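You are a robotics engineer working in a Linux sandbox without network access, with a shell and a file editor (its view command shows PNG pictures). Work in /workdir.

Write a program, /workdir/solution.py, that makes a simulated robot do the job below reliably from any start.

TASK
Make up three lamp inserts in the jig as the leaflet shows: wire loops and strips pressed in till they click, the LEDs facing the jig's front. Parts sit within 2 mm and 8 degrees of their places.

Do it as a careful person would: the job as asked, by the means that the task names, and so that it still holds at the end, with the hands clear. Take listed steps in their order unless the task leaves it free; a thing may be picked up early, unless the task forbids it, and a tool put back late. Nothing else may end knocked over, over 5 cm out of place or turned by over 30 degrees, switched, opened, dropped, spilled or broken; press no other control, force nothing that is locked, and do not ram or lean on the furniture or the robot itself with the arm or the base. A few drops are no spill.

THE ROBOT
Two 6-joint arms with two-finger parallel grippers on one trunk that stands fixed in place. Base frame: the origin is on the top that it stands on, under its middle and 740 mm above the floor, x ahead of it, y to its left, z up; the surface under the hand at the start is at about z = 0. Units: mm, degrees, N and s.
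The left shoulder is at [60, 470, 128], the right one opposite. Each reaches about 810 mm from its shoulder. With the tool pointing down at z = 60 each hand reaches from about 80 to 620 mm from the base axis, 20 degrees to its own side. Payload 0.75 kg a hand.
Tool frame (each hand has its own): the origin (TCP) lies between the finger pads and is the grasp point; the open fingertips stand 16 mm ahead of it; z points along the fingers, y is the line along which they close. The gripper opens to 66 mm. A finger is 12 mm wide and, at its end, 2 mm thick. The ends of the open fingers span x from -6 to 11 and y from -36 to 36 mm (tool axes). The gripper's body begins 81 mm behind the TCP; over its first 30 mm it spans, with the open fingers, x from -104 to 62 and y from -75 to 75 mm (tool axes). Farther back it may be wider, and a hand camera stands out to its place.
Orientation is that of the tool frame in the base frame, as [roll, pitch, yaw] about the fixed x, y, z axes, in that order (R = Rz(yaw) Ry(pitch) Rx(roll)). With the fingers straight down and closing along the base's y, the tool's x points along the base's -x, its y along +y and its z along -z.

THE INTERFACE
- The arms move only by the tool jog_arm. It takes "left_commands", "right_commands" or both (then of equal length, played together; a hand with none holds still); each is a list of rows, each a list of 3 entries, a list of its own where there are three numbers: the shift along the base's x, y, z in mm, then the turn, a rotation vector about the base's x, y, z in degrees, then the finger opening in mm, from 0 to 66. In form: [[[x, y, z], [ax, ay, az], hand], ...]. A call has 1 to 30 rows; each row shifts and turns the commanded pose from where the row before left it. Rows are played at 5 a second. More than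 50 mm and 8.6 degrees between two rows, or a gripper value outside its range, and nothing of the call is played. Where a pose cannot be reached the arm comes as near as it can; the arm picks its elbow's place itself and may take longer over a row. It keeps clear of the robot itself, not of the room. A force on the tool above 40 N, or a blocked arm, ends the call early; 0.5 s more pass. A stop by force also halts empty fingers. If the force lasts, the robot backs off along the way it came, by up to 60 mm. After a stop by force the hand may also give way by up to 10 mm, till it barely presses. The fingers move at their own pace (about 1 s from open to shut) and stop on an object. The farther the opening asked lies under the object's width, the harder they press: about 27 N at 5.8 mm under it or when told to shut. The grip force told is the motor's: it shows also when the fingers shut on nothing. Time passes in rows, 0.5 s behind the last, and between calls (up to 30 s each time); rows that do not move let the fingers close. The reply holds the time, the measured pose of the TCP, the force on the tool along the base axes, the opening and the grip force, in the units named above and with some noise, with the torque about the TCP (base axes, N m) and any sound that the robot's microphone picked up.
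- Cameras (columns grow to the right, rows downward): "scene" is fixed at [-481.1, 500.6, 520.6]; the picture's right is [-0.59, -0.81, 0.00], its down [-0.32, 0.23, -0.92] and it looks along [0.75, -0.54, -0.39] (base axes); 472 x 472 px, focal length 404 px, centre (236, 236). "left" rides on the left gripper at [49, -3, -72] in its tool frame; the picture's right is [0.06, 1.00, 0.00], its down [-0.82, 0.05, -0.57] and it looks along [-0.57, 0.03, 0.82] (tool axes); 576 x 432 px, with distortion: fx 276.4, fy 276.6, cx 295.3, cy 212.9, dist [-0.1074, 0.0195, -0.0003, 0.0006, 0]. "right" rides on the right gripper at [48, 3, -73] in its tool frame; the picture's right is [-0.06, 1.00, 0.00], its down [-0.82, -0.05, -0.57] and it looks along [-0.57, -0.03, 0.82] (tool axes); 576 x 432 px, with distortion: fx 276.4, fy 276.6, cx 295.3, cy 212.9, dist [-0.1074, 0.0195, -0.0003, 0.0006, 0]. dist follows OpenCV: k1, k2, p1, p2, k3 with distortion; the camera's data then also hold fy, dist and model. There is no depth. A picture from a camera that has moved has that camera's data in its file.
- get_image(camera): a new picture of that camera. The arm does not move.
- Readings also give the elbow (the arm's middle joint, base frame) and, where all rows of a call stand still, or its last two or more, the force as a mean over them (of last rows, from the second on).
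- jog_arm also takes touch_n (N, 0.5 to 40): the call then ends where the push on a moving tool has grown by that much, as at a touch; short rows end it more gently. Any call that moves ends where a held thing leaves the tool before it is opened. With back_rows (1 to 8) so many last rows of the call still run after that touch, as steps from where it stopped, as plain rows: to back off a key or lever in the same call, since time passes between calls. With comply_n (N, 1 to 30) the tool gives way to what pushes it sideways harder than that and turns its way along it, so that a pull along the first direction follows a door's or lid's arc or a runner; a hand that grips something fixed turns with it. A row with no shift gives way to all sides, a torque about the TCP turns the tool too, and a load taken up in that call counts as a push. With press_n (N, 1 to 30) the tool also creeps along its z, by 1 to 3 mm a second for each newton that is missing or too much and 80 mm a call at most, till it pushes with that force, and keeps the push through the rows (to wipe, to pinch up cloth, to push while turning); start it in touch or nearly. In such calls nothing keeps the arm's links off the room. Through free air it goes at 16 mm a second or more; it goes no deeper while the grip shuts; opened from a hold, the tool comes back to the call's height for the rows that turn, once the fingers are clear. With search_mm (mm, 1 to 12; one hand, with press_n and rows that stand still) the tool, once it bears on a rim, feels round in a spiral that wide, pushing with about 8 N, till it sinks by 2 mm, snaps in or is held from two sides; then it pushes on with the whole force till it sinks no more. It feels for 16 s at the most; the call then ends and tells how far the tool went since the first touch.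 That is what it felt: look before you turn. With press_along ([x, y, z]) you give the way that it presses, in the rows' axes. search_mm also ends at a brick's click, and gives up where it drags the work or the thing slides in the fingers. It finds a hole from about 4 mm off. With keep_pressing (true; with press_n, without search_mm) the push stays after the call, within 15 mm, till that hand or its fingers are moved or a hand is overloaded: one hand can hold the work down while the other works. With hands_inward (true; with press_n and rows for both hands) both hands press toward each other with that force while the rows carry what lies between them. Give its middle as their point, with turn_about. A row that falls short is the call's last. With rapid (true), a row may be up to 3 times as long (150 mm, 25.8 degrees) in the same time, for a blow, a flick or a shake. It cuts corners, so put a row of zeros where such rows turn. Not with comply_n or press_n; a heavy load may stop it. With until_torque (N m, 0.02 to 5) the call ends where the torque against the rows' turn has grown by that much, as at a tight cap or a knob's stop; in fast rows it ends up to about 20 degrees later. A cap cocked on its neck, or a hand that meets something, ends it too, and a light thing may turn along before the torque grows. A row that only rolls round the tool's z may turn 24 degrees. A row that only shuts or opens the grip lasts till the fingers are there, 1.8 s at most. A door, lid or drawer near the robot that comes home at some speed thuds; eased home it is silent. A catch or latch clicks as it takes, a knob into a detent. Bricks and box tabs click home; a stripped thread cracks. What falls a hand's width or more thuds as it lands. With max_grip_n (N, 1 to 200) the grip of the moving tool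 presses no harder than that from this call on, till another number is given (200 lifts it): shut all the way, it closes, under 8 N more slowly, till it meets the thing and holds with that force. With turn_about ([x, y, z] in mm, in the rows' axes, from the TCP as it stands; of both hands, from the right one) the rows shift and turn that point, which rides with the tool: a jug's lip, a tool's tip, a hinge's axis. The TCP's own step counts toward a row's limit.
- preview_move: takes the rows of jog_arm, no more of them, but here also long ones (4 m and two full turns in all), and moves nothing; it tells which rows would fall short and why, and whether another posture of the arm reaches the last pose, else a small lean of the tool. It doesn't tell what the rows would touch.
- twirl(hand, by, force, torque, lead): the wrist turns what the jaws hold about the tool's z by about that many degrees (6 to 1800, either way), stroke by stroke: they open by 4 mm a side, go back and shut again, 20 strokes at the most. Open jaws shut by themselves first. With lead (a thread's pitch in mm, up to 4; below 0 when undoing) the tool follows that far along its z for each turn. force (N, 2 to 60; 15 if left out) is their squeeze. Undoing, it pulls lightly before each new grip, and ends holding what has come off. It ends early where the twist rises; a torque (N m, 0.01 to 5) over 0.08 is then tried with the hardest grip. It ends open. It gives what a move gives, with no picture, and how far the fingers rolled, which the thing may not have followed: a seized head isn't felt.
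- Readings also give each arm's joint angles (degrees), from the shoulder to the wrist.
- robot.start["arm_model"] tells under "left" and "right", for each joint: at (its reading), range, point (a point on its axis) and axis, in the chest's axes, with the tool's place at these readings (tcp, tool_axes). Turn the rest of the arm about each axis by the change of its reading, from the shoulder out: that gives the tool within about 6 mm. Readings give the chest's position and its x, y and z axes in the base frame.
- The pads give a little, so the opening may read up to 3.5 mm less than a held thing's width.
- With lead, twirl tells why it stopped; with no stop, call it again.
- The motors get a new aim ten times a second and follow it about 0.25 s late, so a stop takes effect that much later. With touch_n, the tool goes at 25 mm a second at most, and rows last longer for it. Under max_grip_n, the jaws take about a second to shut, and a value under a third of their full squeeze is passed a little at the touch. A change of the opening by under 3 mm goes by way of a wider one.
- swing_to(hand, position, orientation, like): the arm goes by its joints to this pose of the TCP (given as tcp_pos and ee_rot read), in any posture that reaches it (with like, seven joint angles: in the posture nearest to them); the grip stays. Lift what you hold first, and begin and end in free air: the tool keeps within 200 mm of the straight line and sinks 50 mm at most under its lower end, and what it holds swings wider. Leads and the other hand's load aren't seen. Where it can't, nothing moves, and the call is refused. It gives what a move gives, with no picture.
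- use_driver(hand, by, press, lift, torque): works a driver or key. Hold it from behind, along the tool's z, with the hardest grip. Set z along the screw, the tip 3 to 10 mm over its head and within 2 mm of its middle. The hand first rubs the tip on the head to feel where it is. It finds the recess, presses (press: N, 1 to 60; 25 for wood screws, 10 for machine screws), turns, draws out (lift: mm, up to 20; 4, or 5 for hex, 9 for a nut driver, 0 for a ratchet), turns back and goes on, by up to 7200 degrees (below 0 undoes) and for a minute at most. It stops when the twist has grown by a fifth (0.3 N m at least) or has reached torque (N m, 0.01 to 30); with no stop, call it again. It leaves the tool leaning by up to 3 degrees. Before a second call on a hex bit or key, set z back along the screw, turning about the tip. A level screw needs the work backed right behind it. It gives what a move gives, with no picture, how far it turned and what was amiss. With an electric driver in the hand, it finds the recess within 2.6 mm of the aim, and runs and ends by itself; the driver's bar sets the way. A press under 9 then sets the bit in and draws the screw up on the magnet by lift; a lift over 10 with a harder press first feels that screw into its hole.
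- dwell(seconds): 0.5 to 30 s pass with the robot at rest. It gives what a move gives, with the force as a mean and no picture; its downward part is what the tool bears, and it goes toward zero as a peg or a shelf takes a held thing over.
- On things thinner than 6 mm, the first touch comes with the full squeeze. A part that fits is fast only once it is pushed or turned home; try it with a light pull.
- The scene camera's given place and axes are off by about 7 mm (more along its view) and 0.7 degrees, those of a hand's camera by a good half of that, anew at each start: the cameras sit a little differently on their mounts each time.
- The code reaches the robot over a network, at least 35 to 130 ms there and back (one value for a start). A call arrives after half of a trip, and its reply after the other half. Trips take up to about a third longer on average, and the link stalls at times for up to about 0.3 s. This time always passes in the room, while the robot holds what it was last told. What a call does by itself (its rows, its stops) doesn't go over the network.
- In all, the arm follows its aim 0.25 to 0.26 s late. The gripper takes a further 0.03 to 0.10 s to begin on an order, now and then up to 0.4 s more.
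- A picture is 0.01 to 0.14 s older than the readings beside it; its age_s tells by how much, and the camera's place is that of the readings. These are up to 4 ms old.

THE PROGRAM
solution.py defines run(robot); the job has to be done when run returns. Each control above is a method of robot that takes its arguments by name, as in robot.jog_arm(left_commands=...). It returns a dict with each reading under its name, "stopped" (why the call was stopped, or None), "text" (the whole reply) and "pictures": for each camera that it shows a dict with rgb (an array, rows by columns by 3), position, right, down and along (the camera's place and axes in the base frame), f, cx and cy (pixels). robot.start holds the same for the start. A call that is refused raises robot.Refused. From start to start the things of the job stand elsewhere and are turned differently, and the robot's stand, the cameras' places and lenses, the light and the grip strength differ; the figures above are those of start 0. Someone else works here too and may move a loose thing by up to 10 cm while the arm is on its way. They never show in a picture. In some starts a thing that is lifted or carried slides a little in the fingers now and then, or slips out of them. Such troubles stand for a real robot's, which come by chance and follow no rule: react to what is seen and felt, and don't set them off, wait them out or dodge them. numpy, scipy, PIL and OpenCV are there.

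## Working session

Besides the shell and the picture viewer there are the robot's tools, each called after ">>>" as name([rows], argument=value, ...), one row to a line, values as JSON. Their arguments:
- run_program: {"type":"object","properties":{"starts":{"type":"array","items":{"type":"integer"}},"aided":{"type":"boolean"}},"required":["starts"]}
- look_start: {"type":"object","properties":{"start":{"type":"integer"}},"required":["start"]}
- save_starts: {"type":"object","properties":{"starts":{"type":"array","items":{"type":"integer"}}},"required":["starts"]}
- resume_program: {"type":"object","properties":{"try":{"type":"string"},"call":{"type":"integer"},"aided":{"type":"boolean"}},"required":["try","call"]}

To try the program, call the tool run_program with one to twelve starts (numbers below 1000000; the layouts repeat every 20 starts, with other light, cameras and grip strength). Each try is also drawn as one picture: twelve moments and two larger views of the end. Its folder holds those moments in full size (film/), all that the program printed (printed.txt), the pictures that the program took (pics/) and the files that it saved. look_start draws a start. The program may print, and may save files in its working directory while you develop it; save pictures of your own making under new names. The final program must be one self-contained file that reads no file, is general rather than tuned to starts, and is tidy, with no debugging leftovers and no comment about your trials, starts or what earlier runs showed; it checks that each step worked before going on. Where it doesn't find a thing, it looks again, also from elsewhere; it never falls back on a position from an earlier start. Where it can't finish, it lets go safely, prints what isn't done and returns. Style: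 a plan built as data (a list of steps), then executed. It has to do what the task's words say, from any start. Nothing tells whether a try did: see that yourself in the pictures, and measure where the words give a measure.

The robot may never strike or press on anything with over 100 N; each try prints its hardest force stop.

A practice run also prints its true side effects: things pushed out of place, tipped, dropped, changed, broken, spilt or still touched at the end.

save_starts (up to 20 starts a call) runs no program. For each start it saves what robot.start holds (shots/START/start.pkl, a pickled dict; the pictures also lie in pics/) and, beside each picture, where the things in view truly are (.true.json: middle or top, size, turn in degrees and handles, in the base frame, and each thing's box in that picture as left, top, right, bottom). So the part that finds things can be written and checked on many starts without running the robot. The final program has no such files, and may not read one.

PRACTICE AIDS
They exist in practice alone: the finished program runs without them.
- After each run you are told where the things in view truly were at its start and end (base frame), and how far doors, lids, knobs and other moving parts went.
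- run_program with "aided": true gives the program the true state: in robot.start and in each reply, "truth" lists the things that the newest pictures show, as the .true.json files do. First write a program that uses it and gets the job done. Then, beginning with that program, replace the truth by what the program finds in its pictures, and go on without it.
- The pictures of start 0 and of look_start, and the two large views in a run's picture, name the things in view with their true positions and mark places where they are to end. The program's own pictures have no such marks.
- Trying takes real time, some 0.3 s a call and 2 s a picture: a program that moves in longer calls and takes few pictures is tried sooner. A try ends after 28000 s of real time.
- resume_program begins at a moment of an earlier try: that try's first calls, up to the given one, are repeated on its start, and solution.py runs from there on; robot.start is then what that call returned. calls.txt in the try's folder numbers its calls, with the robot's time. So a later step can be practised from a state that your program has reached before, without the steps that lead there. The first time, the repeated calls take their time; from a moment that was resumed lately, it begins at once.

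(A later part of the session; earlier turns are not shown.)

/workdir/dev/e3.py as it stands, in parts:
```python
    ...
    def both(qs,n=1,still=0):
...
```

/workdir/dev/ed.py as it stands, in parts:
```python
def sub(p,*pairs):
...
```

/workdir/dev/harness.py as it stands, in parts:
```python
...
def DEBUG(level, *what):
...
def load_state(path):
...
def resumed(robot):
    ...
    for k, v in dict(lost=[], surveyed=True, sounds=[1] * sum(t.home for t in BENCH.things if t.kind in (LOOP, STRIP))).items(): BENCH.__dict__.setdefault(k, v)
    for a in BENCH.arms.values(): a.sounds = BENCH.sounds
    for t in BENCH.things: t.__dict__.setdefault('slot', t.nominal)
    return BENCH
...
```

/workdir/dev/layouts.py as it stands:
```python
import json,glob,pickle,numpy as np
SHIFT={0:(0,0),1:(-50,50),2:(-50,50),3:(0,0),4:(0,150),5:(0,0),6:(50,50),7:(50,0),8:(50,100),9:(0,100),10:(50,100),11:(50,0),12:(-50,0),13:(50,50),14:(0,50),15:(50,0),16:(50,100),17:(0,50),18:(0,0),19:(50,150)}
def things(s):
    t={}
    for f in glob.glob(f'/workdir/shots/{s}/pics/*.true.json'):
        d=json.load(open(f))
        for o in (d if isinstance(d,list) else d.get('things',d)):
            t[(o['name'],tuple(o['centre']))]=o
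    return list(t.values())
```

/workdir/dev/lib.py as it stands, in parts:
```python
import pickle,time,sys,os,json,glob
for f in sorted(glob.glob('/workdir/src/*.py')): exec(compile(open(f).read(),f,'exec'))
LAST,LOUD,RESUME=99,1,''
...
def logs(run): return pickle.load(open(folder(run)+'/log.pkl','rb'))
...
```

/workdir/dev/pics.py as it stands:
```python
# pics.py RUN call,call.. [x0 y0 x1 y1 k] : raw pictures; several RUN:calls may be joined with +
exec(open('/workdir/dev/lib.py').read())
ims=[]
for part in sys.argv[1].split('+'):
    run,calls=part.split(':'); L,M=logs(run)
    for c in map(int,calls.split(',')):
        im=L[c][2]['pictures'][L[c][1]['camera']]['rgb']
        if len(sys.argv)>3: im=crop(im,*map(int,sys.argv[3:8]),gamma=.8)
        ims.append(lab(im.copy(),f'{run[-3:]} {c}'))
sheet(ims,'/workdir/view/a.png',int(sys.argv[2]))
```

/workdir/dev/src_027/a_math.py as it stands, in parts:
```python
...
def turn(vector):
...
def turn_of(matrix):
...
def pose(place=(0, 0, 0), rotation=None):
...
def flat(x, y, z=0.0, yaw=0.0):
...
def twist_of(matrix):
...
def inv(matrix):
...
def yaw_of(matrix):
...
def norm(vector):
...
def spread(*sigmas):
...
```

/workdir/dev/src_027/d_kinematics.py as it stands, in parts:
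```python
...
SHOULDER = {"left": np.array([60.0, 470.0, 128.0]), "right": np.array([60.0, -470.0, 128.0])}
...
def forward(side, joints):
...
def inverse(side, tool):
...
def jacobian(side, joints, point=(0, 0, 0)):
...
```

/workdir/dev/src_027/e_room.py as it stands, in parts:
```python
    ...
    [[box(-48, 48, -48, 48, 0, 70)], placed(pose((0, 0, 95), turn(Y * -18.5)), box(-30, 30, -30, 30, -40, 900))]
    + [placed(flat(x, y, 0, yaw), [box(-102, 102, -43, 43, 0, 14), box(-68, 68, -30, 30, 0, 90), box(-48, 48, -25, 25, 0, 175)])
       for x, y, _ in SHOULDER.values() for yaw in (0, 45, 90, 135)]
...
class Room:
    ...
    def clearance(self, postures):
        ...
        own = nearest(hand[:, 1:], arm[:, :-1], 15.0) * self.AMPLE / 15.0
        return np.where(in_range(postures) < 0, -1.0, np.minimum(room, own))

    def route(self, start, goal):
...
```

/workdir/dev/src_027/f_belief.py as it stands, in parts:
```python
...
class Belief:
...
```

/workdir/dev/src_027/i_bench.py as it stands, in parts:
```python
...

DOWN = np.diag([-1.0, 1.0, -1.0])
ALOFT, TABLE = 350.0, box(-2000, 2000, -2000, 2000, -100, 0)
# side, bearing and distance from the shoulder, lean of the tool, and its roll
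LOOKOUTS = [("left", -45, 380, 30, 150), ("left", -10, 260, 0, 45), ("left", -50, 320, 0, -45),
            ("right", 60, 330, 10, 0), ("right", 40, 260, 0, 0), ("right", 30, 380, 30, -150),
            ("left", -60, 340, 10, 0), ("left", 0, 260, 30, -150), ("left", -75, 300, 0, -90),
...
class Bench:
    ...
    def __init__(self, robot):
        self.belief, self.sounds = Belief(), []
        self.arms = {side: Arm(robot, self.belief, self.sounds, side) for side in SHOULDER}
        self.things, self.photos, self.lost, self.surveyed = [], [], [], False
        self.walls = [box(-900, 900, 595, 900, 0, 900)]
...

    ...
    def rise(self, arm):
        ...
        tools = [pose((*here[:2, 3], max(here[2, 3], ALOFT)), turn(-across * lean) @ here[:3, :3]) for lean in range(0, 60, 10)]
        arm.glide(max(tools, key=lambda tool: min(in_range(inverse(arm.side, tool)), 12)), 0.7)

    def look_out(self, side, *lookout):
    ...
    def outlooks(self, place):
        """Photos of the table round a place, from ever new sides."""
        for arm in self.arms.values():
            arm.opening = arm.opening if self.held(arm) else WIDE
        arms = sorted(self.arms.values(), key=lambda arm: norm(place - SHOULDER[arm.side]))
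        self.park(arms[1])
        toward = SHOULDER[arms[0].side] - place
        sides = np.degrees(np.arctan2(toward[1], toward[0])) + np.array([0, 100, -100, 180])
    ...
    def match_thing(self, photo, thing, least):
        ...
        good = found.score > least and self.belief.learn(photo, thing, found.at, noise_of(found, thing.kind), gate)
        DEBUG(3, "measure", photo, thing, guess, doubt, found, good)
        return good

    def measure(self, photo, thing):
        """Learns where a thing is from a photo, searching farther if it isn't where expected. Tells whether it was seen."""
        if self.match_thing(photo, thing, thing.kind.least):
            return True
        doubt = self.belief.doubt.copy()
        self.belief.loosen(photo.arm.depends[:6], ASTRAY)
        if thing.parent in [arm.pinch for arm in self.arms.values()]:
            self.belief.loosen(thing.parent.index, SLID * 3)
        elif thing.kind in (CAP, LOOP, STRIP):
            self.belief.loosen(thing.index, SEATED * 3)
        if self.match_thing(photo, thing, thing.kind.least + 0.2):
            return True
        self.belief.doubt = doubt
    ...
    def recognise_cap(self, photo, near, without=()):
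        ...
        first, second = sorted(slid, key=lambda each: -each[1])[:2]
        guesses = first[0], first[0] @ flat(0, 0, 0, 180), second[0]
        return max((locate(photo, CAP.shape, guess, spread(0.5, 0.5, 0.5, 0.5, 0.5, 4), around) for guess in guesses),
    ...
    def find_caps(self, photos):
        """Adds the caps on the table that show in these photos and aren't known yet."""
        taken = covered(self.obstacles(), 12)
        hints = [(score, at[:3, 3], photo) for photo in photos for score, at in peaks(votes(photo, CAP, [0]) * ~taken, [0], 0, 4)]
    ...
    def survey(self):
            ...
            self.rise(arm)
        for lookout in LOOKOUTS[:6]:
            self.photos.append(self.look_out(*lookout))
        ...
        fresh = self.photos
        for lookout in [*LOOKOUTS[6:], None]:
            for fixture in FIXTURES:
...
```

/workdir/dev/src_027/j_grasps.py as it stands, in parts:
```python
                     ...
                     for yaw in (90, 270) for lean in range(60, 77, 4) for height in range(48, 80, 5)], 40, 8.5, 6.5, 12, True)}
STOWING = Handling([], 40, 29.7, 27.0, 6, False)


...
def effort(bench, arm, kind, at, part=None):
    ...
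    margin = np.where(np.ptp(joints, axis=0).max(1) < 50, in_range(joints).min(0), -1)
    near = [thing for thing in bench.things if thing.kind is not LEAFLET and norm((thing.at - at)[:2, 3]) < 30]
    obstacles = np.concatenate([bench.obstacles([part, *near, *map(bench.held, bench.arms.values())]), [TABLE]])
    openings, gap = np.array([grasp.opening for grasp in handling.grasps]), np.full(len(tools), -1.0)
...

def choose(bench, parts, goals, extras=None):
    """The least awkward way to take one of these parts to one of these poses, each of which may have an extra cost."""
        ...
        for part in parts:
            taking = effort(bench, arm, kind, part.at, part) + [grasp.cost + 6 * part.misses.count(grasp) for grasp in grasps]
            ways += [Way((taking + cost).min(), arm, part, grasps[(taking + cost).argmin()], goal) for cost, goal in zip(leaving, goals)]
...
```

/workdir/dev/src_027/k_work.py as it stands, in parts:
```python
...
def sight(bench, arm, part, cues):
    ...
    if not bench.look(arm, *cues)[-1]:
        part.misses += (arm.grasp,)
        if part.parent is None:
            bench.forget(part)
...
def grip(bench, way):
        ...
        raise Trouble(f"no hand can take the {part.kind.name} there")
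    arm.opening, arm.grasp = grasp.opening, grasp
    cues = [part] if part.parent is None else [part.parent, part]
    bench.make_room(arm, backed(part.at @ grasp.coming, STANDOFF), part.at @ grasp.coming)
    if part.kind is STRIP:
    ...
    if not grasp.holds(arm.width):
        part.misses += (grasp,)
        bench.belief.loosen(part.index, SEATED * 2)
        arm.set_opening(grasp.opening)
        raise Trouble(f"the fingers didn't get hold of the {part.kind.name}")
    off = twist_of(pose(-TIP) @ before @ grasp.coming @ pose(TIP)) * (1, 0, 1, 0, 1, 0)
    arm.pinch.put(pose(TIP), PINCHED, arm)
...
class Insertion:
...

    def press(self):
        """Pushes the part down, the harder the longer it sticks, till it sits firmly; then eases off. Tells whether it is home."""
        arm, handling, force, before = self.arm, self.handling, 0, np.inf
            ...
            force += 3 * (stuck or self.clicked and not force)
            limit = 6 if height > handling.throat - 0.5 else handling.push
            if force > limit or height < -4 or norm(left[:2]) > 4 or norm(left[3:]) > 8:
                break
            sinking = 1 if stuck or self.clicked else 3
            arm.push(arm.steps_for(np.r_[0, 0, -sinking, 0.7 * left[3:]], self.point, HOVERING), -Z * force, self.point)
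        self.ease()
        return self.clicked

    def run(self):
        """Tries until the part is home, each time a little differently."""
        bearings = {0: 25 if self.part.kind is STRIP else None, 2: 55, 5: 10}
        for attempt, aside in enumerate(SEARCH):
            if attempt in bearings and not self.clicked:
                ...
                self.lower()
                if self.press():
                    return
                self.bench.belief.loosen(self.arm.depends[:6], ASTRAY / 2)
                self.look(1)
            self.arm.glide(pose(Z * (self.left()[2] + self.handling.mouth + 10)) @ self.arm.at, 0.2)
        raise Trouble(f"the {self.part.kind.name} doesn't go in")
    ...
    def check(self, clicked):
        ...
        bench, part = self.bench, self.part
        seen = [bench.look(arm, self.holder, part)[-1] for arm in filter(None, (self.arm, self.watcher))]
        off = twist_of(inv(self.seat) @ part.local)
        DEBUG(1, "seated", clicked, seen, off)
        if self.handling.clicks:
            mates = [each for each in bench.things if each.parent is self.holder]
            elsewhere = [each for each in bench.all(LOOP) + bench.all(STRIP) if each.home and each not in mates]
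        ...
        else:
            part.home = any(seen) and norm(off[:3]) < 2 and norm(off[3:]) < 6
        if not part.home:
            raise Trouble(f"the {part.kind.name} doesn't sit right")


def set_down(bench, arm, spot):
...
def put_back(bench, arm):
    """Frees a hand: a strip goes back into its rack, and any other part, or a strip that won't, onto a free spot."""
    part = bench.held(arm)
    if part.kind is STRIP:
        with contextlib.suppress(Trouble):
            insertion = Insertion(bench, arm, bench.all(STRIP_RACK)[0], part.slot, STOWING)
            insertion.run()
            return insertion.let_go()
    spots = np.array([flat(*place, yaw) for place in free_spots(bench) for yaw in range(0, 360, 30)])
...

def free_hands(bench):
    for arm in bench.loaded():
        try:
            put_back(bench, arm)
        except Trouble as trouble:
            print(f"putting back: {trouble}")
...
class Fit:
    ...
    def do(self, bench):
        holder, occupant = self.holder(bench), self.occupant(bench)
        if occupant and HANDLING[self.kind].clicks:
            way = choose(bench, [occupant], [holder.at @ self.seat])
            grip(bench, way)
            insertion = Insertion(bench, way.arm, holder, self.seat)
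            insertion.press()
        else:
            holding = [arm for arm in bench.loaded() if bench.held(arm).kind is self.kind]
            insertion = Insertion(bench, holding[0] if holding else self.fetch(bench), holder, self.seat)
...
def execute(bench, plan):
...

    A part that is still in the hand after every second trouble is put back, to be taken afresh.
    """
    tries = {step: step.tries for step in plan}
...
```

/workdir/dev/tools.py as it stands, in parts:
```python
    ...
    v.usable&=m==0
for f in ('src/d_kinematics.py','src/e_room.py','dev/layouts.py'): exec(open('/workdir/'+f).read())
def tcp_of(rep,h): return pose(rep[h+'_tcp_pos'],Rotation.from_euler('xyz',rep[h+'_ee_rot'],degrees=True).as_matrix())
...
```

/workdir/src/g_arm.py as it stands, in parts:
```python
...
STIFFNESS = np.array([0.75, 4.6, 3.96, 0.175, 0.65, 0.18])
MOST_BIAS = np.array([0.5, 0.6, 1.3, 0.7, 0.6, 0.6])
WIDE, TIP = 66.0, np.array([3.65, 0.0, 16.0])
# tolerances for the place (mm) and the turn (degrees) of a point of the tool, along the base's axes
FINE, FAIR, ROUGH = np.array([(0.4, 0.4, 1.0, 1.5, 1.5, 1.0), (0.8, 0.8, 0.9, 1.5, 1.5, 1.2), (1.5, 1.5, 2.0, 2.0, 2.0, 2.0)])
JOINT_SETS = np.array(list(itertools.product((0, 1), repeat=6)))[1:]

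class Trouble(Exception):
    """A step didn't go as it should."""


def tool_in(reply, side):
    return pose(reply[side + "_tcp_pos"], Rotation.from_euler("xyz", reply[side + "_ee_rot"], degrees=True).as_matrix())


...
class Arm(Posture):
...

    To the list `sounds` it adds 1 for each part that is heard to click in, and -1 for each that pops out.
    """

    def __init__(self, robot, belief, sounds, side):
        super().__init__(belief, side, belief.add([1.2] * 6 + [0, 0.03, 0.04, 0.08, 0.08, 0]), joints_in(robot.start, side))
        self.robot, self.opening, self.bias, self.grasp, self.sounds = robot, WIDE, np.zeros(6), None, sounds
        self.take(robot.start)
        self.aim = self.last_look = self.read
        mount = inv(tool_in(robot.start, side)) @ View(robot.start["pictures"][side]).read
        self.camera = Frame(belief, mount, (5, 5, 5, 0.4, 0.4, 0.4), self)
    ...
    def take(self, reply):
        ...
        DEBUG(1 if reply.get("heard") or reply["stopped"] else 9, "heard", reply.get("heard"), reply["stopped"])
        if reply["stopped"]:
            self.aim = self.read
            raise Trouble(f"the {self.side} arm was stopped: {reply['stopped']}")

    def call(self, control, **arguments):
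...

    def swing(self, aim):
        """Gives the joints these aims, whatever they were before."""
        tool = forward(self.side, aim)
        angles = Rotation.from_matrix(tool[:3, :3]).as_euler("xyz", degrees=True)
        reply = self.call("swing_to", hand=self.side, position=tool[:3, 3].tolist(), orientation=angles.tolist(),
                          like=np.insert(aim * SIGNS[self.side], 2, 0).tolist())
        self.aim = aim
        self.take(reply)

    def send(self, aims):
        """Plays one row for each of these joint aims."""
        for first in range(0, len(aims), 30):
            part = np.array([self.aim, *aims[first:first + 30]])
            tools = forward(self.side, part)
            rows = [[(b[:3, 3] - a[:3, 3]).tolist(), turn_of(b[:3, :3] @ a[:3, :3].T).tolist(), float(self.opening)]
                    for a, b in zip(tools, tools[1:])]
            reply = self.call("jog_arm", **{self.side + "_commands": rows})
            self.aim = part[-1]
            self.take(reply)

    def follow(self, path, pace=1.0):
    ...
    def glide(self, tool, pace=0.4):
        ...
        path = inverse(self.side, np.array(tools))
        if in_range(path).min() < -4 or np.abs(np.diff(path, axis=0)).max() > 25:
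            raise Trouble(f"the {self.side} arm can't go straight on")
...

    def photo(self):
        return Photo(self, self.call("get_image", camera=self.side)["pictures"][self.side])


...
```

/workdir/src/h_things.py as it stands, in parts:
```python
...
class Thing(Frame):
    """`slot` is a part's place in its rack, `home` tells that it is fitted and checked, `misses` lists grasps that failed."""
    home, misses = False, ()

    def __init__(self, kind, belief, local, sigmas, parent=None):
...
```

```bash
cd /workdir && cat > /tmp/t.py <<'E'
exec(open('/workdir/dev/lib.py').read())
def rnd(v,u): return np.array(v) if u==0 else np.round(np.array(v)/u)*u
data=[]
for run in sys.argv[1:]:
  L,M=logs(run)
  for side in ('right','left'):
    seq=[]
    for c,(n,k,r) in L.items():
        if n=='swing_to' and k['hand']==side: seq.append(('s',pose(k['position'],Rotation.from_euler('xyz',k['orientation'],degrees=True).as_matrix())))
        if n=='jog_arm' and side+'_commands' in k:
            q=joints_in(r,side); seq.append(('j',c,k[side+'_commands'],q+SAG*jacobian(side,q)[2]))
    data.append((run,side,seq))
for dp,dr in ((0,0),(0.1,0),(0.1,0.01),(0.1,np.degrees(1e-4)),(0.1,np.degrees(1e-3)),(0.1,0.05),(0.05,0),(0.2,0)):
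  res=[]
  for run,side,seq in data:
    out=[]
    for e in seq:
        if e[0]=='s': T=e[1]; continue
        for s,t,g in e[2]: T=pose(T[:3,3]+rnd(s,dp),turn(rnd(t,dr))@T[:3,:3])
        out.append((e[1],inverse(side,T)-e[3]))
    cs=np.array([o[0] for o in out]); ls=np.array([o[1] for o in out])
    res+=[np.median(ls[m],0) for a in range(0,cs.max(),100) if (m:=(cs>=a)&(cs<a+100)).sum()>30]
  print(dp,round(dr,4),np.mean(res,0),np.std(res,0))
  if (dp,dr)==(0.1,np.degrees(1e-3)): print(np.array(res))
E
OMP_NUM_THREADS=1 python3 /tmp/t.py 027_start24 027_start30 027_start28 027_start20 027_start25
```

```text
0 0 [-0.06  0.55  0.06 -0.03  0.06  0.11] [0.19 0.45 0.48 0.24 0.15 0.5 ]
0.1 0 [-0.01  0.42  0.2  -0.04  0.03  0.17] [0.07 0.32 0.37 0.22 0.18 0.38]
0.1 0.01 [ 0.    0.42  0.21 -0.06  0.01  0.21] [0.06 0.32 0.37 0.21 0.2  0.34]
0.1 0.0057 [-0.    0.43  0.19 -0.06  0.03  0.18] [0.08 0.32 0.38 0.24 0.19 0.4 ]
0.1 0.0573 [ 0.01  0.34  0.38 -0.01 -0.1   0.22] [0.16 0.4  0.54 0.35 0.61 0.52]
[[ 0.22  1.14 -0.11 -0.49 -0.64  1.02]
 [ 0.24  0.86  0.32 -0.65 -0.89  1.23]
 [ 0.38  1.18 -0.5  -0.7   0.6   1.36]
 [ 0.3   0.51  0.82 -0.85 -1.45  1.4 ]
 [-0.04  0.43  0.21  0.1  -0.02  0.18]
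 [-0.05  0.46  0.03  0.16 -0.03  0.2 ]
 [-0.11  0.23  0.06  0.13  0.11  0.36]
 [-0.07  0.43 -0.04  0.07  0.21  0.18]
 [ 0.06  0.45  0.11 -0.03  0.2   0.34]
 [-0.3   0.28 -0.09  0.38  0.35 -0.  ]
 [-0.21  0.43  0.2   0.39 -0.03 -0.14]
 [-0.13  0.17  0.14  0.28  0.1  -0.22]
 [ 0.12  0.48  0.28 -0.3   0.02  0.31]
 [ 0.08  0.45  0.26 -0.23  0.03  0.33]
 [-0.04  0.1   0.41 -0.05 -0.11  0.25]
 [ 0.    0.12  0.38 -0.03 -0.24  0.26]
 [ 0.04  0.14  0.79 -0.03 -0.45 -0.44]
 [-0.08  0.17  1.02  0.17 -0.67  0.07]
 [-0.14  0.21  1.3   0.2  -0.98  0.21]
 [-0.05 -0.28  1.73  0.13 -1.34 -0.18]
 [-0.16 -1.38  2.48  0.27 -1.93 -0.36]
 [ 0.1   0.51  0.13 -0.22  0.09  0.37]
 [ 0.3   0.72  0.38 -0.68  1.01  1.14]
 [ 0.33  0.65  0.25 -0.28  1.11  0.96]
 [-0.07  0.26  0.58  0.26 -0.12 -0.12]
 [-0.12  0.37  0.26  0.31  0.1  -0.44]
 [-0.26  0.26  0.12  0.64  0.18 -0.68]
 [ 0.07  0.39 -0.07 -0.03  0.08  0.42]
 [-0.01  0.25  0.24  0.05  0.02  0.31]
 [-0.01  0.19  0.23  0.17  0.06 -0.01]
 [-0.05  0.4  -0.14  0.01  0.54  0.01]
 [ 0.    0.19  0.59  0.16 -0.23 -0.04]
 [ 0.06  0.46  0.29  0.68  0.23 -0.8 ]
 [-0.02  0.5   0.16 -0.24  0.19  0.42]
 [ 0.02  0.24  0.35 -0.09  0.03  0.09]
 [-0.11  0.43  0.39 -0.    0.14  0.07]]
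0.1 0.05 [-0.07  0.42  0.16  0.07  0.07  0.25] [0.09 0.45 0.72 0.36 0.6  0.61]
0.05 0 [-0.07  0.54  0.09 -0.03  0.03  0.1 ] [0.19 0.45 0.48 0.24 0.17 0.5 ]
0.2 0 [-0.04  0.8  -0.02 -0.01 -0.1   0.14] [0.29 0.61 0.67 0.28 0.37 0.52]
```

```bash
cd /workdir && cat dev/synth.py dev/ed.py; ls runs/027_start24; grep -nE "TROUBLE|==|chosen" runs/027_start24/notes.txt | cut -c1-170 | tail -50
```

```text
class Fake:
    def __init__(s,st): s.start=st
_START=pickle.load(open('/workdir/shots/0/start.pkl','rb'))
def synth(s,caps=None):
    global BENCH
    b=BENCH=Bench(Fake(_START)); d=np.array(SHIFT[s],float); T=things(s)
    for a in b.arms.values(): a.note(inverse(a.side,aloft(a.side,*RESTS[a.side])))
    for (kind,parts,seats,sig),xy in zip(FIXTURES,((269.5,0),(265,-274),(367,290))):
        f=b.add(kind,flat(*(d+xy),12),STANDING)
        for seat in seats: b.add(parts,seat,sig,f)
    l=[o for o in T if o['name']=='insert leaflet']; c,y=(np.array(l[0]['centre'][:2]),l[0]['yaw']+90) if l else (d+(510,-60),0)
    b.add(LEAFLET,flat(*c,0,y)@pose((-101,0,0)),STANDING)
    C=[(o['centre'][0],o['centre'][1],o['yaw']) for o in T if o['name']=='switch cap']+{14:[(551,240,-66),(127,178,57)],9:[(149,154,16)]}.get(s,[])
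    for x,y,w in caps or C[:3]: b.add(CAP,flat(x,y,0,w)@pose((-2.2,0,0)),STANDING)
    b.walls=[box(-900,1200,618+d[1],1200,0,900),box(695+d[0],1200,-1200,1200,0,900)]
    b.unknown=list(placed(b.all(LOOP_RACK)[0].at,NEXT_WORKPLACE))
    return b
def sub(p,*pairs):
    s=open(p).read()
    for a,b in pairs:
        assert s.count(a)==1,(p,a,s.count(a))
        s=s.replace(a,b)
    open(p,'w').write(s)
def cut(p,first,last,new):
    s=open(p).read(); a=s.index(first); b=s.index(last,a) if last else len(s)
    open(p,'w').write(s[:a]+new+s[b:])
calls.txt
film
film.png
log.pkl
notes.txt
pics
printed.txt
solution.py
state1.pkl
state11.pkl
state12.pkl
state2.pkl
state3.pkl
state4.pkl
state5.pkl
state6.pkl
state7.pkl
3581:[1457] == 7 front loop in the middle ring wall 2189
3582:[1457] TROUBLE no loop is found
3583:[1457] == 11 strip in the middle ring wall 2189
3584:[1457] chosen strip inf left [365.04 496.05  12.03] 1.80 0.01
3585:[1457] TROUBLE no hand can take the strip there
3586:[1457] == 11 strip in the middle ring wall 2189
3587:[1457] chosen strip inf left [365.04 496.05  12.03] 1.80 0.01
3588:[1457] TROUBLE no hand can take the strip there
3589:[1457] == 11 strip in the middle ring wall 2189
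3590:[1457] chosen strip inf left [365.04 496.05  12.03] 1.80 0.01
3591:[1457] TROUBLE no hand can take the strip there
3592:[1457] == 11 strip in the middle ring wall 2189
3593:[1457] chosen strip inf left [365.04 496.05  12.03] 1.80 0.01
3594:[1457] TROUBLE no hand can take the strip there
3595:[1457] == 11 strip in the middle ring wall 2189
3596:[1457] chosen strip inf left [365.04 496.05  12.03] 1.80 0.01
3597:[1457] TROUBLE no hand can take the strip there
3598:[1457] == 11 strip in the middle ring wall 2189
3599:[1457] chosen strip inf left [365.04 496.05  12.03] 1.80 0.01
3600:[1457] TROUBLE no hand can take the strip there
3601:[1457] == 11 strip in the middle ring wall 2189
3602:[1457] chosen strip inf left [365.04 496.05  12.03] 1.80 0.01
3603:[1457] TROUBLE no hand can take the strip there
3604:[1457] == 11 strip in the middle ring wall 2189
3605:[1457] chosen strip inf left [365.04 496.05  12.03] 1.80 0.01
3606:[1457] TROUBLE no hand can take the strip there
3607:[1457] == 12 strip in the left ring wall 2189
3608:[1457] chosen strip inf left [365.04 496.05  12.03] 1.80 0.01
3609:[1457] TROUBLE no hand can take the strip there
3610:[1457] == 12 strip in the left ring wall 2189
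3611:[1457] chosen strip inf left [365.04 496.05  12.03] 1.80 0.01
3612:[1457] TROUBLE no hand can take the strip there
3613:[1457] == 12 strip in the left ring wall 2189
3614:[1457] chosen strip inf left [365.04 496.05  12.03] 1.80 0.01
3615:[1457] TROUBLE no hand can take the strip there
3616:[1457] == 12 strip in the left ring wall 2189
3617:[1457] chosen strip inf left [365.04 496.05  12.03] 1.80 0.01
3618:[1457] TROUBLE no hand can take the strip there
3619:[1457] == 12 strip in the left ring wall 2189
3620:[1457] chosen strip inf left [365.04 496.05  12.03] 1.80 0.01
3621:[1457] TROUBLE no hand can take the strip there
3622:[1457] == 12 strip in the left ring wall 2189
3623:[1457] chosen strip inf left [365.04 496.05  12.03] 1.80 0.01
3624:[1457] TROUBLE no hand can take the strip there
3625:[1457] == 12 strip in the left ring wall 2190
3626:[1457] chosen strip inf left [365.04 496.05  12.03] 1.80 0.01
3627:[1457] TROUBLE no hand can take the strip there
3628:[1457] == 12 strip in the left ring wall 2190
3629:[1457] chosen strip inf left [365.04 496.05  12.03] 1.80 0.01
3630:[1457] TROUBLE no hand can take the strip there
```

```bash
cd /workdir && grep -E "TROUBLE|==|chosen" runs/027_start24/notes.txt | cut -c1-130 | awk '{k=$0; sub(/^\[[0-9]+\] /,"",k); sub(/wall.*/,"",k); if (!(k in s)) print; s[k]=1}' | head -50; cat > /tmp/t.py <<'E'
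exec(open('/workdir/dev/lib.py').read())
REC=None
b,_,_=load_state('/workdir/runs/027_start24/state11.pkl'); BENCH=b
for t in b.things:
    if t.kind is not RING: print(t.kind.name,t.at[:3,3],round(yaw_of(t.at)),t.home,getattr(getattr(t.parent,'kind',None),'name',t.parent))
print([w[:3,3]-w[3,:3] for w in b.walls])
for a in b.arms.values():
    for s in b.loose(STRIP): print(a.side,'take',effort(b,a,STRIP,s.at,s).min())
    for r in b.all(RING): print(a.side,'leave',effort(b,a,STRIP,r.at@pose((0,0,12.7))).min())
E
OMP_NUM_THREADS=1 python3 /tmp/t.py
```

```text
[0] == 0 find the jig, the racks and the leaflet wall 0
[16] == 1 cap in the right ring wall 44
[16] chosen cap 0.27 left [140.83 123.64  -0.  ] 6.36 0.24
[141] TROUBLE the cap doesn't go in
[264] chosen cap 0.26 left [127.71 269.91   0.  ] 6.36 0.24
[515] chosen cap 0.26 left [131.91 270.44   0.  ] 6.36 0.24
[777] chosen cap 0.26 left [131.9  271.26  -0.01] 6.36 0.24
[986] TROUBLE the left arm was stopped: stopped in row 2 (left hand): the held thing left the tool; the commanded pose is now the 
[987] == 2 cap in the left ring wall 1435
[1027] chosen cap 0.27 left [240.86 546.1    0.  ] 6.36 0.24
[1049] == 3 cap in the middle ring wall 1566
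[1089] chosen cap 0.24 left [348.46 217.26   0.  ] 6.36 0.24
[1114] == 4 back loop in the left ring wall 1720
[1114] chosen loop 0.84 left [239.38 -80.25  11.98] 1.90 0.25
[1139] == 5 front loop in the left ring wall 1758
[1139] chosen loop 1.66 left [291.4  -80.38  11.99] 1.90 0.56
[1160] == 6 back loop in the middle ring wall 1793
[1160] chosen loop 1.04 right [ 239.45 -125.48   11.98] 1.90 1.00
[1225] TROUBLE something is in the right hand's way
[1256] == 7 front loop in the middle ring wall 1929
[1256] chosen loop 0.72 right [ 291.31 -125.5    11.97] 1.90 0.56
[1322] TROUBLE the loop isn't seen where it was
[1322] chosen loop 0.80 right [ 239.25 -170.35   11.97] 1.90 0.56
[1328] chosen loop 0.80 right [ 291.13 -170.36   11.96] 1.90 0.56
[1372] chosen loop 0.86 right [ 239.14 -170.42   12.  ] 1.90 0.56
[1378] chosen loop 0.86 right [ 239.2  -170.41   12.  ] 1.90 0.56
[1457] TROUBLE no loop is found
[1457] == 11 strip in the middle ring wall 2189
[1457] chosen strip inf left [365.04 496.05  12.03] 1.80 0.01
[1457] TROUBLE no hand can take the strip there
[1457] == 12 strip in the left ring wall 2189
jig [269.19 149.36  11.97] 0 False None
loop rack [ 264.89 -125.38   12.  ] 0 False None
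loop [280.48 149.52  15.94] -178 True cap
loop [280.94 237.95  15.92] 179 True cap
loop [257.01 238.49  15.99] 178 True cap
strip rack [364.96 438.05  12.02] 0 False None
strip [365.04 496.05  12.03] 180 False strip rack
strip [364.96 438.05  12.02] 180 False strip rack
strip [364.89 380.05  12.02] 180 False strip rack
leaflet [428.  16.   0.] -8 False None
cap [268.55 149.23  12.12] -179 True ring
cap [269.01 238.22  12.19] 179 True ring
[array([-900.,  740.,    0.]), array([  700., -1200.,     0.])]
left take inf
left take inf
left take 0.046689074697841546
left leave 0.0
left leave 0.0
left leave 0.17904362088887746
right take inf
right take inf
right take inf
right leave 0.0
right leave 0.0
right leave 0.31607478629912605
```

```bash
cd /workdir && cat >> /tmp/t.py <<'E'
a=b.arms['left']; s=b.loose(STRIP)[0]
for y in (740,750,760,768,790,900):
    b.walls[0]=box(-900,1200,y,1200,0,900)
    e=effort(b,a,STRIP,s.at,s); w=choose(b,b.loose(STRIP),[b.all(RING)[0].at@pose((0,0,12.7))])
    print(y,e.min(),w.cost,w.arm.side,w.part.at[:3,3],inverse('left',w.part.at@w.grasp.coming))
E
OMP_NUM_THREADS=1 python3 /tmp/t.py | tail -6; python3 - <<'E'
exec(open('/workdir/dev/lib.py').read())
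REC=None
for f in sorted(glob.glob('/workdir/runs/027*/state1.pkl')):
    b,_,_=load_state(f); s=int(f.split('start')[1].split('/')[0])%20
    print(s,[ (w[:3,3]-w[3,:3]) for w in b.walls],618+SHIFT[s][1],695+SHIFT[s][0])
E
python3 dev/pics.py 027_start24:6,8,10 3
```

```text
740 inf inf left [365.04 496.05  12.03] [ 34.34  20.74 115.42 -45.61  88.75 145.14]
750 7.58386522471754 7.59386522471754 left [365.04 496.05  12.03] [ 34.34  20.74 115.42 -45.61  88.75 145.14]
760 0.5683378385466438 0.5783378385466438 left [365.04 496.05  12.03] [ 34.34  20.74 115.42 -45.61  88.75 145.14]
768 0.0 0.010000000000000002 left [365.04 496.05  12.03] [ 34.34  20.74 115.42 -45.61  88.75 145.14]
790 0.0 0.010000000000000002 left [365.04 496.05  12.03] [ 34.34  20.74 115.42 -45.61  88.75 145.14]
900 0.0 0.010000000000000002 left [365.04 496.05  12.03] [ 34.34  20.74 115.42 -45.61  88.75 145.14]
0 [array([-900.,  616.,    0.]), array([  696., -1200.,     0.])] 618 695
4 [array([-900.,  740.,    0.]), array([  700., -1200.,     0.])] 768 695
5 [array([-900.,  620.,    0.]), array([  692., -1200.,     0.])] 618 695
7 [array([-900.,  620.,    0.]), array([  744., -1200.,     0.])] 618 745
8 [array([-900.,  724.,    0.]), array([  748., -1200.,     0.])] 718 745
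9 [array([-900.,  724.,    0.]), array([  692., -1200.,     0.])] 718 695
10 [array([-900.,  720.,    0.]), array([  744., -1200.,     0.])] 718 745
12 [array([-900.,  624.,    0.]), array([  636., -1200.,     0.])] 618 645
13 [array([-900.,  668.,    0.]), array([  732., -1200.,     0.])] 668 745
15 [array([-900.,  616.,    0.]), array([  748., -1200.,     0.])] 618 745
```

View /workdir/view/a.png

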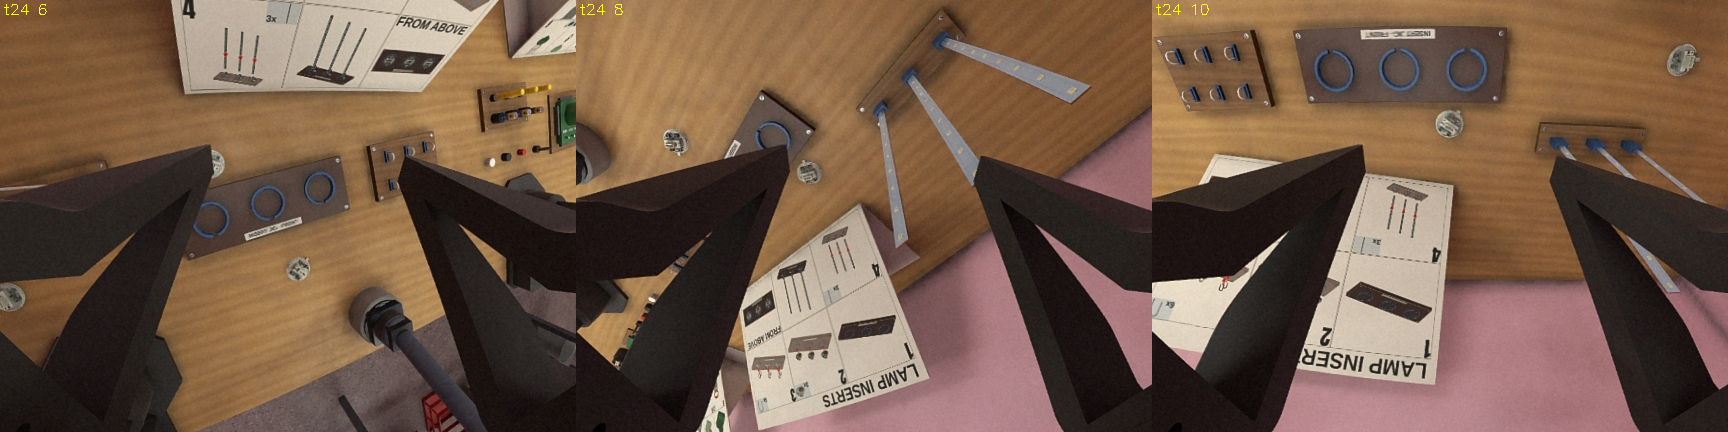

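```bash
cd /workdir && cat > /tmp/p.py <<'E'
exec(open('/workdir/dev/ed.py').read())
S='/workdir/src/'
sub(S+'e_room.py',
("[box(-102, 102, -43, 43, 0, 14), box(-68, 68, -30, 30, 0, 90), box(-48, 48, -25, 25, 0, 175)]","[box(-113, 113, -47, 47, 0, 80), box(-68, 68, -30, 30, 0, 90), box(-48, 48, -25, 25, 0, 175)]"),
("        return np.where(in_range(postures) < 0, -1.0, np.minimum(room, own))\n",
 "        margin = in_range(postures)\n        return np.minimum(np.minimum(room, own), np.where(margin < 0, 4 * margin, self.AMPLE))\n"))
sub(S+'g_arm.py',
('''# tolerances for the place (mm) and the turn (degrees) of a point of the tool, along the base's axes
FINE, FAIR, ROUGH = np.array([(0.4, 0.4, 1.0, 1.5, 1.5, 1.0), (0.8, 0.8, 0.9, 1.5, 1.5, 1.2), (1.5, 1.5, 2.0, 2.0, 2.0, 2.0)])
''',''),
("MOST_BIAS = np.array([0.5, 0.6, 1.3, 0.7, 0.6, 0.6])","MOST_BIAS = np.array([0.5, 0.8, 1.3, 0.7, 0.6, 0.6])"),
('''        self.take(robot.start)
        self.aim = self.last_look = self.read
''','''        self.take(robot.start)
        self.aim = self.last_look = self.read
'''),
('''        if reply["stopped"]:
            self.aim = self.read
            raise Trouble(f"the {self.side} arm was stopped: {reply['stopped']}")
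''','''        if reply["stopped"] or "out of reach" in reply["text"]:
            self.aim = self.read + self.droop
            raise Stop(f"the {self.side} arm was stopped: {reply['stopped'] or 'out of reach'}")
'''),
('''    """A step didn't go as it should."""
''','''    """A step didn't go as it should."""


class Stop(Trouble):
    """The robot has cut a move short, and has changed the aims of both arms."""
'''),
('''        tool = forward(self.side, aim)
        angles = Rotation.from_matrix(tool[:3, :3]).as_euler("xyz", degrees=True)
        reply = self.call("swing_to", hand=self.side, position=tool[:3, 3].tolist(), orientation=angles.tolist(),
                          like=np.insert(aim * SIGNS[self.side], 2, 0).tolist())
        self.aim = aim
        self.take(reply)
''','''        tool = forward(self.side, aim)
        angles = Rotation.from_matrix(tool[:3, :3]).as_euler("xyz", degrees=True)
        reply = self.call("swing_to", hand=self.side, position=tool[:3, 3].tolist(), orientation=angles.tolist(),
                          like=np.insert(aim * SIGNS[self.side], 2, 0).tolist())
        self.aim, self.sent = aim, tool
        self.take(reply)
'''),
('''        """Plays one row for each of these joint aims."""
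        for first in range(0, len(aims), 30):
            part = np.array([self.aim, *aims[first:first + 30]])
            tools = forward(self.side, part)
            rows = [[(b[:3, 3] - a[:3, 3]).tolist(), turn_of(b[:3, :3] @ a[:3, :3].T).tolist(), float(self.opening)]
                    for a, b in zip(tools, tools[1:])]
            reply = self.call("jog_arm", **{self.side + "_commands": rows})
            self.aim = part[-1]
            self.take(reply)
''','''        """Plays one row for each of these joint aims. The robot rounds rows, so each makes up for the last one's rounding."""
        for first in range(0, len(aims), 30):
            part, rows, sent = np.array(aims[first:first + 30]), [], self.sent
            for tool in forward(self.side, part):
                shift, spin = np.round((tool - sent)[:3, 3], 1), np.round(turn_of(tool[:3, :3] @ sent[:3, :3].T), 2)
                sent = pose(sent[:3, 3] + shift, turn(spin) @ sent[:3, :3])
                rows.append([shift.tolist(), spin.tolist(), float(self.opening)])
            reply = self.call("jog_arm", **{self.side + "_commands": rows})
            self.aim, self.sent = part[-1], sent
            self.take(reply)
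'''),
("        self.aim = self.last_look = self.read\n","        self.aim, self.last_look, self.sent = self.read, self.read, tool_in(robot.start, side)\n"),
("        if in_range(path).min() < -4 or np.abs","        if in_range(path).min() < min(in_range(path[0]), 0) - 4 or np.abs"))
sub(S+'i_bench.py',
('''LOOKOUTS = [("left", -45, 380, 30, 150), ("left", -10, 260, 0, 45), ("left", -50, 320, 0, -45),
''','''LOOKOUTS = [("left", -45, 380, 30, 150), ("left", -10, 260, 0, 45), ("left", -50, 320, 0, -45), ("left", -10, 260, 0, -15),
'''),
("LOOKOUTS[:6]","LOOKOUTS[:7]"),("LOOKOUTS[6:]","LOOKOUTS[7:]"),
('''        arm.glide(max(tools, key=lambda tool: min(in_range(inverse(arm.side, tool)), 12)), 0.7)
''','''        arm.follow([arm.joints, max(inverse(arm.side, np.array(tools)), key=lambda goal: min(in_range(goal), 12))], 0.7)
'''),
("covered(self.obstacles(), 12)","covered(self.obstacles(), 8)"),
('''        DEBUG(3, "measure", photo, thing, guess, doubt, found, good)
        return good
''','''        DEBUG(3, "measure", photo, thing, guess, doubt, found, good)
        if good and thing.kind is CAP and thing.sureness < 0.1:
            self.check_front(thing, found.score - locate(photo, shape, found.at @ HALF_TURN, spread(*[0.3] * 5, 2), around).score)
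        return good

    @staticmethod
    def check_front(cap, evidence):
        """A cap looks much the same from behind, so each look adds to the evidence for its tab's side."""
        cap.sureness += evidence
        DEBUG(1, "front", evidence, cap.sureness)
        if cap.sureness < -0.025:
            cap.put(cap.local @ HALF_TURN, SEATED, cap.parent)
            cap.sureness = 0.0
            raise Trouble("the cap's tab is on its other side")
'''),
("DOWN = np.diag([-1.0, 1.0, -1.0])\n","DOWN, HALF_TURN = np.diag([-1.0, 1.0, -1.0]), flat(0, 0, 0, 180)\n"),
("first[0] @ flat(0, 0, 0, 180)","first[0] @ HALF_TURN"))
sub(S+'h_things.py',
("    home, misses = False, ()\n","    home, misses, sureness = False, (), 0.0\n"))
E
python3 /tmp/p.py; grep -n "flat(0, 0, 0, 180)" src/*
```

```text
src/i_bench.py:5:DOWN, HALF_TURN = np.diag([-1.0, 1.0, -1.0]), flat(0, 0, 0, 180)
```

```bash
cd /workdir && cat > /tmp/p.py <<'E'
exec(open('/workdir/dev/ed.py').read())
S='/workdir/src/'
sub(S+'g_arm.py',
('''

class Stop(Trouble):
    """The robot has cut a move short, and has changed the aims of both arms."""
''',''),
('''    To the list `sounds` it adds 1 for each part that is heard to click in, and -1 for each that pops out.
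    """

    def __init__(self, robot, belief, sounds, side):''','''    To the list `sounds` it adds 1 for each part that is heard to click in, and -1 for each that pops out.
    The set `adrift` names the arms whose aims aren't known, since a stop of one changes those of both.
    """

    def __init__(self, robot, belief, sounds, adrift, side):'''),
('''        self.robot, self.opening, self.bias, self.grasp, self.sounds = robot, WIDE, np.zeros(6), None, sounds
''','''        self.robot, self.sounds, self.adrift = robot, sounds, adrift
        self.opening, self.bias, self.grasp = WIDE, np.zeros(6), None
'''),
("        self.aim, self.last_look, self.sent = self.read, self.read, tool_in(robot.start, side)\n","        self.aim, self.last_look, self.sent = self.read, self.read, None\n"),
('''            raise Stop(f"the''','''            self.adrift.update(SHOULDER)
            raise Trouble(f"the'''),
('''    def swing(self, aim):
        """Gives the joints these aims, whatever they were before."""
        tool = forward(self.side, aim)
        angles = Rotation.from_matrix(tool[:3, :3]).as_euler("xyz", degrees=True)
        reply = self.call("swing_to", hand=self.side, position=tool[:3, 3].tolist(), orientation=angles.tolist(),
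                          like=np.insert(aim * SIGNS[self.side], 2, 0).tolist())
        self.aim, self.sent = aim, tool
        self.take(reply)
''','''    def steady(self):
        """Gives an arm that is adrift its aim anew."""
        if self.side in self.adrift:
            self.adrift.remove(self.side)
            self.sent, tool = forward(self.side, self.read), forward(self.side, self.aim)
            angles = Rotation.from_matrix(tool[:3, :3]).as_euler("xyz", degrees=True)
            with contextlib.suppress(self.robot.Refused):
                reply = self.robot.swing_to(hand=self.side, position=tool[:3, 3].tolist(), orientation=angles.tolist(),
                                            like=np.insert(self.aim * SIGNS[self.side], 2, 0).tolist())
                self.sent = tool
                self.take(reply)
'''),
('''        for first in range(0, len(aims), 30):
            part, rows''','''        self.steady()
        for first in range(0, len(aims), 30):
            part, rows'''),
('''    def photo(self):
''','''    def photo(self):
        self.steady()
'''))
sub(S+'i_bench.py',
('''        self.belief, self.sounds = Belief(), []
        self.arms = {side: Arm(robot, self.belief, self.sounds, side) for side in SHOULDER}
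''','''        self.belief, self.sounds, adrift = Belief(), [], set(SHOULDER)
        self.arms = {side: Arm(robot, self.belief, self.sounds, adrift, side) for side in SHOULDER}
'''),
('''        for arm in self.arms.values():
            arm.swing(arm.read)
        for arm in self.arms.values():
            self.rise(arm)
''','''        for arm in self.arms.values():
            arm.steady()
            self.rise(arm)
'''))
sub(S+'j_grasps.py',
('''STOWING = Handling([], 40, 29.7, 27.0, 6, False)
''','''STOWING = {LOOP: (LOOP_RACK, Handling([], 30, 5.3, 4.3, 6, False)), STRIP: (STRIP_RACK, Handling([], 40, 29.7, 27.0, 6, False))}
'''),
('''    near = [thing for thing in bench.things if thing.kind is not LEAFLET and norm((thing.at - at)[:2, 3]) < 30]
''','''    load = [thing for thing in bench.things if part and thing.parent is part]
    near = [thing for thing in bench.things if thing.kind is not LEAFLET and norm((thing.at - at)[:2, 3]) < 30 and thing not in load]
'''),
('''def choose(bench, parts, goals, extras=None):''','''def likeness(grasps, others):
    """For each grasp, how many of the others come from much the same direction."""
    turns = np.array([grasp.coming[:3, :3] for grasp in grasps])
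    return sum(np.exp(10 * ((turns * other.coming[:3, :3]).sum((1, 2)) - 3)) for other in others)


def choose(bench, parts, goals, extras=None):'''),
("[grasp.cost + 6 * part.misses.count(grasp) for grasp in grasps]","[grasp.cost for grasp in grasps] + 4 * likeness(grasps, part.misses)"))
sub(S+'k_work.py',
('''        part.misses += (arm.grasp,)
        if part.parent is None:''','''        if part.parent is None:'''),
('''    arm.opening, arm.grasp = grasp.opening, grasp
''','''    arm.opening, arm.grasp = grasp.opening, grasp
    part.misses += (grasp,)
'''),
('''        part.misses += (grasp,)
        bench.belief.loosen(part.index, SEATED * 2)''','''        bench.belief.loosen(part.index, SEATED * 2)'''),
('''    off = twist_of(pose(-TIP) @ before''','''    part.misses = part.misses[:-1]
    off = twist_of(pose(-TIP) @ before'''),
('''    def press(self):
''','''    def press(self, extra=0):
'''),
("else handling.push\n","else handling.push + extra\n"),
('''            arm.push(arm.steps_for(np.r_[0, 0, -sinking, 0.7 * left[3:]], self.point, HOVERING), -Z * force, self.point)
''','''            aside = left[:2] * max(0, 1 - 0.8 / (norm(left[:2]) + 1e-9))
            arm.push(arm.steps_for(np.r_[0.7 * aside, -sinking, 0.7 * left[3:]], self.point, HOVERING), -Z * force, self.point)
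'''),
('''    def run(self):
        """Tries until the part is home, each time a little differently."""
        bearings = {0: 25 if self.part.kind is STRIP else None, 2: 55, 5: 10}
''','''    def drive(self):
        """Presses again and again while the part is seen to be in its holder, which would come along if it were lifted.

        Tells whether it is in the holder.
        """
        for extra in (0, 3, 6):
            if self.press(extra * self.handling.clicks):
                break
            self.bench.belief.loosen(self.arm.depends[:6], ASTRAY / 2)
            self.look(1)
            left = self.left()
            if -left[2] > self.handling.throat - 0.5 or norm(left[:2]) > 2.5 or norm(left[3:]) > 10:
                return False
        return True

    def run(self):
        """Tries until the part is in its holder, each time a little differently."""
        bearings = {0: None, 2: 55, 5: 10} if self.part.kind is CAP else {0: 25, 3: 45, 5: 10}
'''),
('''                if self.press():
                    return
                self.bench.belief.loosen(self.arm.depends[:6], ASTRAY / 2)
                self.look(1)
''','''                if self.drive():
                    return
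'''),
('''        seen = [bench.look(arm, self.holder, part)[-1] for arm in filter(None, (self.arm, self.watcher))]
        off = twist_of(inv(self.seat) @ part.local)
        DEBUG(1, "seated", clicked, seen, off)
        if self.handling.clicks:
''','''        cap = part if part.kind is CAP else self.holder
        bench.belief.loosen(cap.index, SEATED * self.handling.clicks)
        seen = [bench.look(arm, cap.parent.parent, self.holder, part)[1:] for arm in filter(None, (self.arm, self.watcher))]
        off = twist_of(cap.local)
        DEBUG(1, "seated", clicked, seen, off, twist_of(inv(self.seat) @ part.local))
        cap.home = np.any(seen, 0)[int(part is cap)] and norm(off[:3]) < 2.2 and norm(off[3:]) < 6
        if self.handling.clicks:
'''),
('''        else:
            part.home = any(seen) and norm(off[:3]) < 2 and norm(off[3:]) < 6
        if not part.home:
            raise Trouble(f"the {part.kind.name} doesn't sit right")
''','''        for each in (cap, part):
            if not each.home:
                raise Trouble(f"the {each.kind.name} doesn't sit right")
'''),
('''    """Frees a hand: a strip goes back into its rack, and any other part, or a strip that won't, onto a free spot."""
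    part = bench.held(arm)
    if part.kind is STRIP:
        with contextlib.suppress(Trouble):
            insertion = Insertion(bench, arm, bench.all(STRIP_RACK)[0], part.slot, STOWING)
''','''    """Frees a hand: a part from a rack goes back into it, and a cap, or a part that won't, onto a free spot."""
    part = bench.held(arm)
    part.misses += (arm.grasp,)
    if part.kind in STOWING:
        with contextlib.suppress(Trouble):
            rack, handling = STOWING[part.kind]
            insertion = Insertion(bench, arm, bench.all(rack)[0], part.slot, handling)
'''),
('''        with contextlib.suppress(Trouble):
            if arm.reply["stopped"]:
                arm.swing(arm.read + arm.droop)
''','''        with contextlib.suppress(Trouble):
            arm.steady()
'''),
('''def free_hands(bench):
    for arm in bench.loaded():
        try:
            put_back(bench, arm)
''','''def free_hands(bench, kinds):
    for arm in bench.loaded():
        try:
            if bench.held(arm).kind in kinds:
                put_back(bench, arm)
'''),
('''        holder, occupant = self.holder(bench), self.occupant(bench)
        if occupant and HANDLING[self.kind].clicks:
''','''        holder, occupant = self.holder(bench), self.occupant(bench)
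        free_hands(bench, [kind for kind in HANDLING if occupant or kind is not self.kind])
        if occupant and HANDLING[self.kind].clicks:
'''),
('''            insertion = Insertion(bench, way.arm, holder, self.seat)
            insertion.press()
''','''            insertion = Insertion(bench, way.arm, holder, self.seat)
            if not insertion.drive():
                insertion.run()
'''),
('''    A part that is still in the hand after every second trouble is put back, to be taken afresh.
''','''    A cap or strip that is still in the hand after every second trouble is put back, to be taken afresh.
'''),
('''                free_hands(bench)
''','''                free_hands(bench, (CAP, STRIP))
    free_hands(bench, HANDLING)
'''))
sub('/workdir/dev/harness.py',("    for a in BENCH.arms.values(): a.sounds = BENCH.sounds\n","    adrift = set(SHOULDER)\n    for a in BENCH.arms.values(): a.sounds = BENCH.sounds; a.__dict__.setdefault('adrift', adrift)\n"))
E
python3 /tmp/p.py; sed -n '/^class Insertion/,/^def set_down/p' src/k_work.py | sed -n '/def press/,$p'
```

```text
    def press(self, extra=0):
        """Pushes the part down, the harder the longer it sticks, till it sits firmly; then eases off. Tells whether it is home."""
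        arm, handling, force, before = self.arm, self.handling, 0, np.inf
        for _ in range(24):
            left = self.left()
            height = -left[2]
            DEBUG(1, "press", force, left, self.clicked, arm.reply[arm.side + "_ft_force"])
            stuck, before = before - height < 0.6, height
            if force and stuck and (self.clicked if handling.clicks else height < 1.5):
                self.ease()
                if self.clicked or not handling.clicks:
                    return True
            force += 3 * (stuck or self.clicked and not force)
            limit = 6 if height > handling.throat - 0.5 else handling.push + extra
            if force > limit or height < -4 or norm(left[:2]) > 4 or norm(left[3:]) > 8:
                break
            sinking = 1 if stuck or self.clicked else 3
            aside = left[:2] * max(0, 1 - 0.8 / (norm(left[:2]) + 1e-9))
            arm.push(arm.steps_for(np.r_[0.7 * aside, -sinking, 0.7 * left[3:]], self.point, HOVERING), -Z * force, self.point)
        self.ease()
        return self.clicked

    def drive(self):
        """Presses again and again while the part is seen to be in its holder, which would come along if it were lifted.

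        Tells whether it is in the holder.
        """
        for extra in (0, 3, 6):
            if self.press(extra * self.handling.clicks):
                break
            self.bench.belief.loosen(self.arm.depends[:6], ASTRAY / 2)
            self.look(1)
            left = self.left()
            if -left[2] > self.handling.throat - 0.5 or norm(left[:2]) > 2.5 or norm(left[3:]) > 10:
                return False
        return True

    def run(self):
        """Tries until the part is in its holder, each time a little differently."""
        bearings = {0: None, 2: 55, 5: 10} if self.part.kind is CAP else {0: 25, 3: 45, 5: 10}
        for attempt, aside in enumerate(SEARCH):
            if attempt in bearings and not self.clicked:
                self.approach(bearings[attempt])
            if self.clicked or self.hover(aside) or attempt > 2:
                self.lower()
                if self.drive():
                    return
            self.arm.glide(pose(Z * (self.left()[2] + self.handling.mouth + 10)) @ self.arm.at, 0.2)
        raise Trouble(f"the {self.part.kind.name} doesn't go in")

    def let_go(self):
        """Opens the fingers and draws them back. A part that pops out as they open is pressed in again first."""
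        arm = self.arm
        for _ in range(3):
            was_clicked = self.clicked
            arm.set_opening(arm.grasp.width + 7)
            if self.clicked or not was_clicked:
                break
            arm.set_opening(0)
            self.press()
        else:
            arm.set_opening(arm.grasp.width + 7)
        clicked = self.clicked
        self.part.put(self.seat, SEATED, self.holder)
        arm.glide(backed(arm.at, STANDOFF), 0.2)
        return clicked and self.bench.sounds[-1] == 1

    def check(self, clicked):
        """Looks whether the part sits right, and counts whether the parts in its holder are all clicked in."""
        bench, part = self.bench, self.part
        cap = part if part.kind is CAP else self.holder
        bench.belief.loosen(cap.index, SEATED * self.handling.clicks)
        seen = [bench.look(arm, cap.parent.parent, self.holder, part)[1:] for arm in filter(None, (self.arm, self.watcher))]
        off = twist_of(cap.local)
        DEBUG(1, "seated", clicked, seen, off, twist_of(inv(self.seat) @ part.local))
        cap.home = np.any(seen, 0)[int(part is cap)] and norm(off[:3]) < 2.2 and norm(off[3:]) < 6
        if self.handling.clicks:
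            mates = [each for each in bench.things if each.parent is self.holder]
            elsewhere = [each for each in bench.all(LOOP) + bench.all(STRIP) if each.home and each not in mates]
            for each in mates:
                each.home = sum(bench.sounds) >= len(mates + elsewhere) or each is part and clicked
        for each in (cap, part):
            if not each.home:
                raise Trouble(f"the {each.kind.name} doesn't sit right")


def set_down(bench, arm, spot):
```

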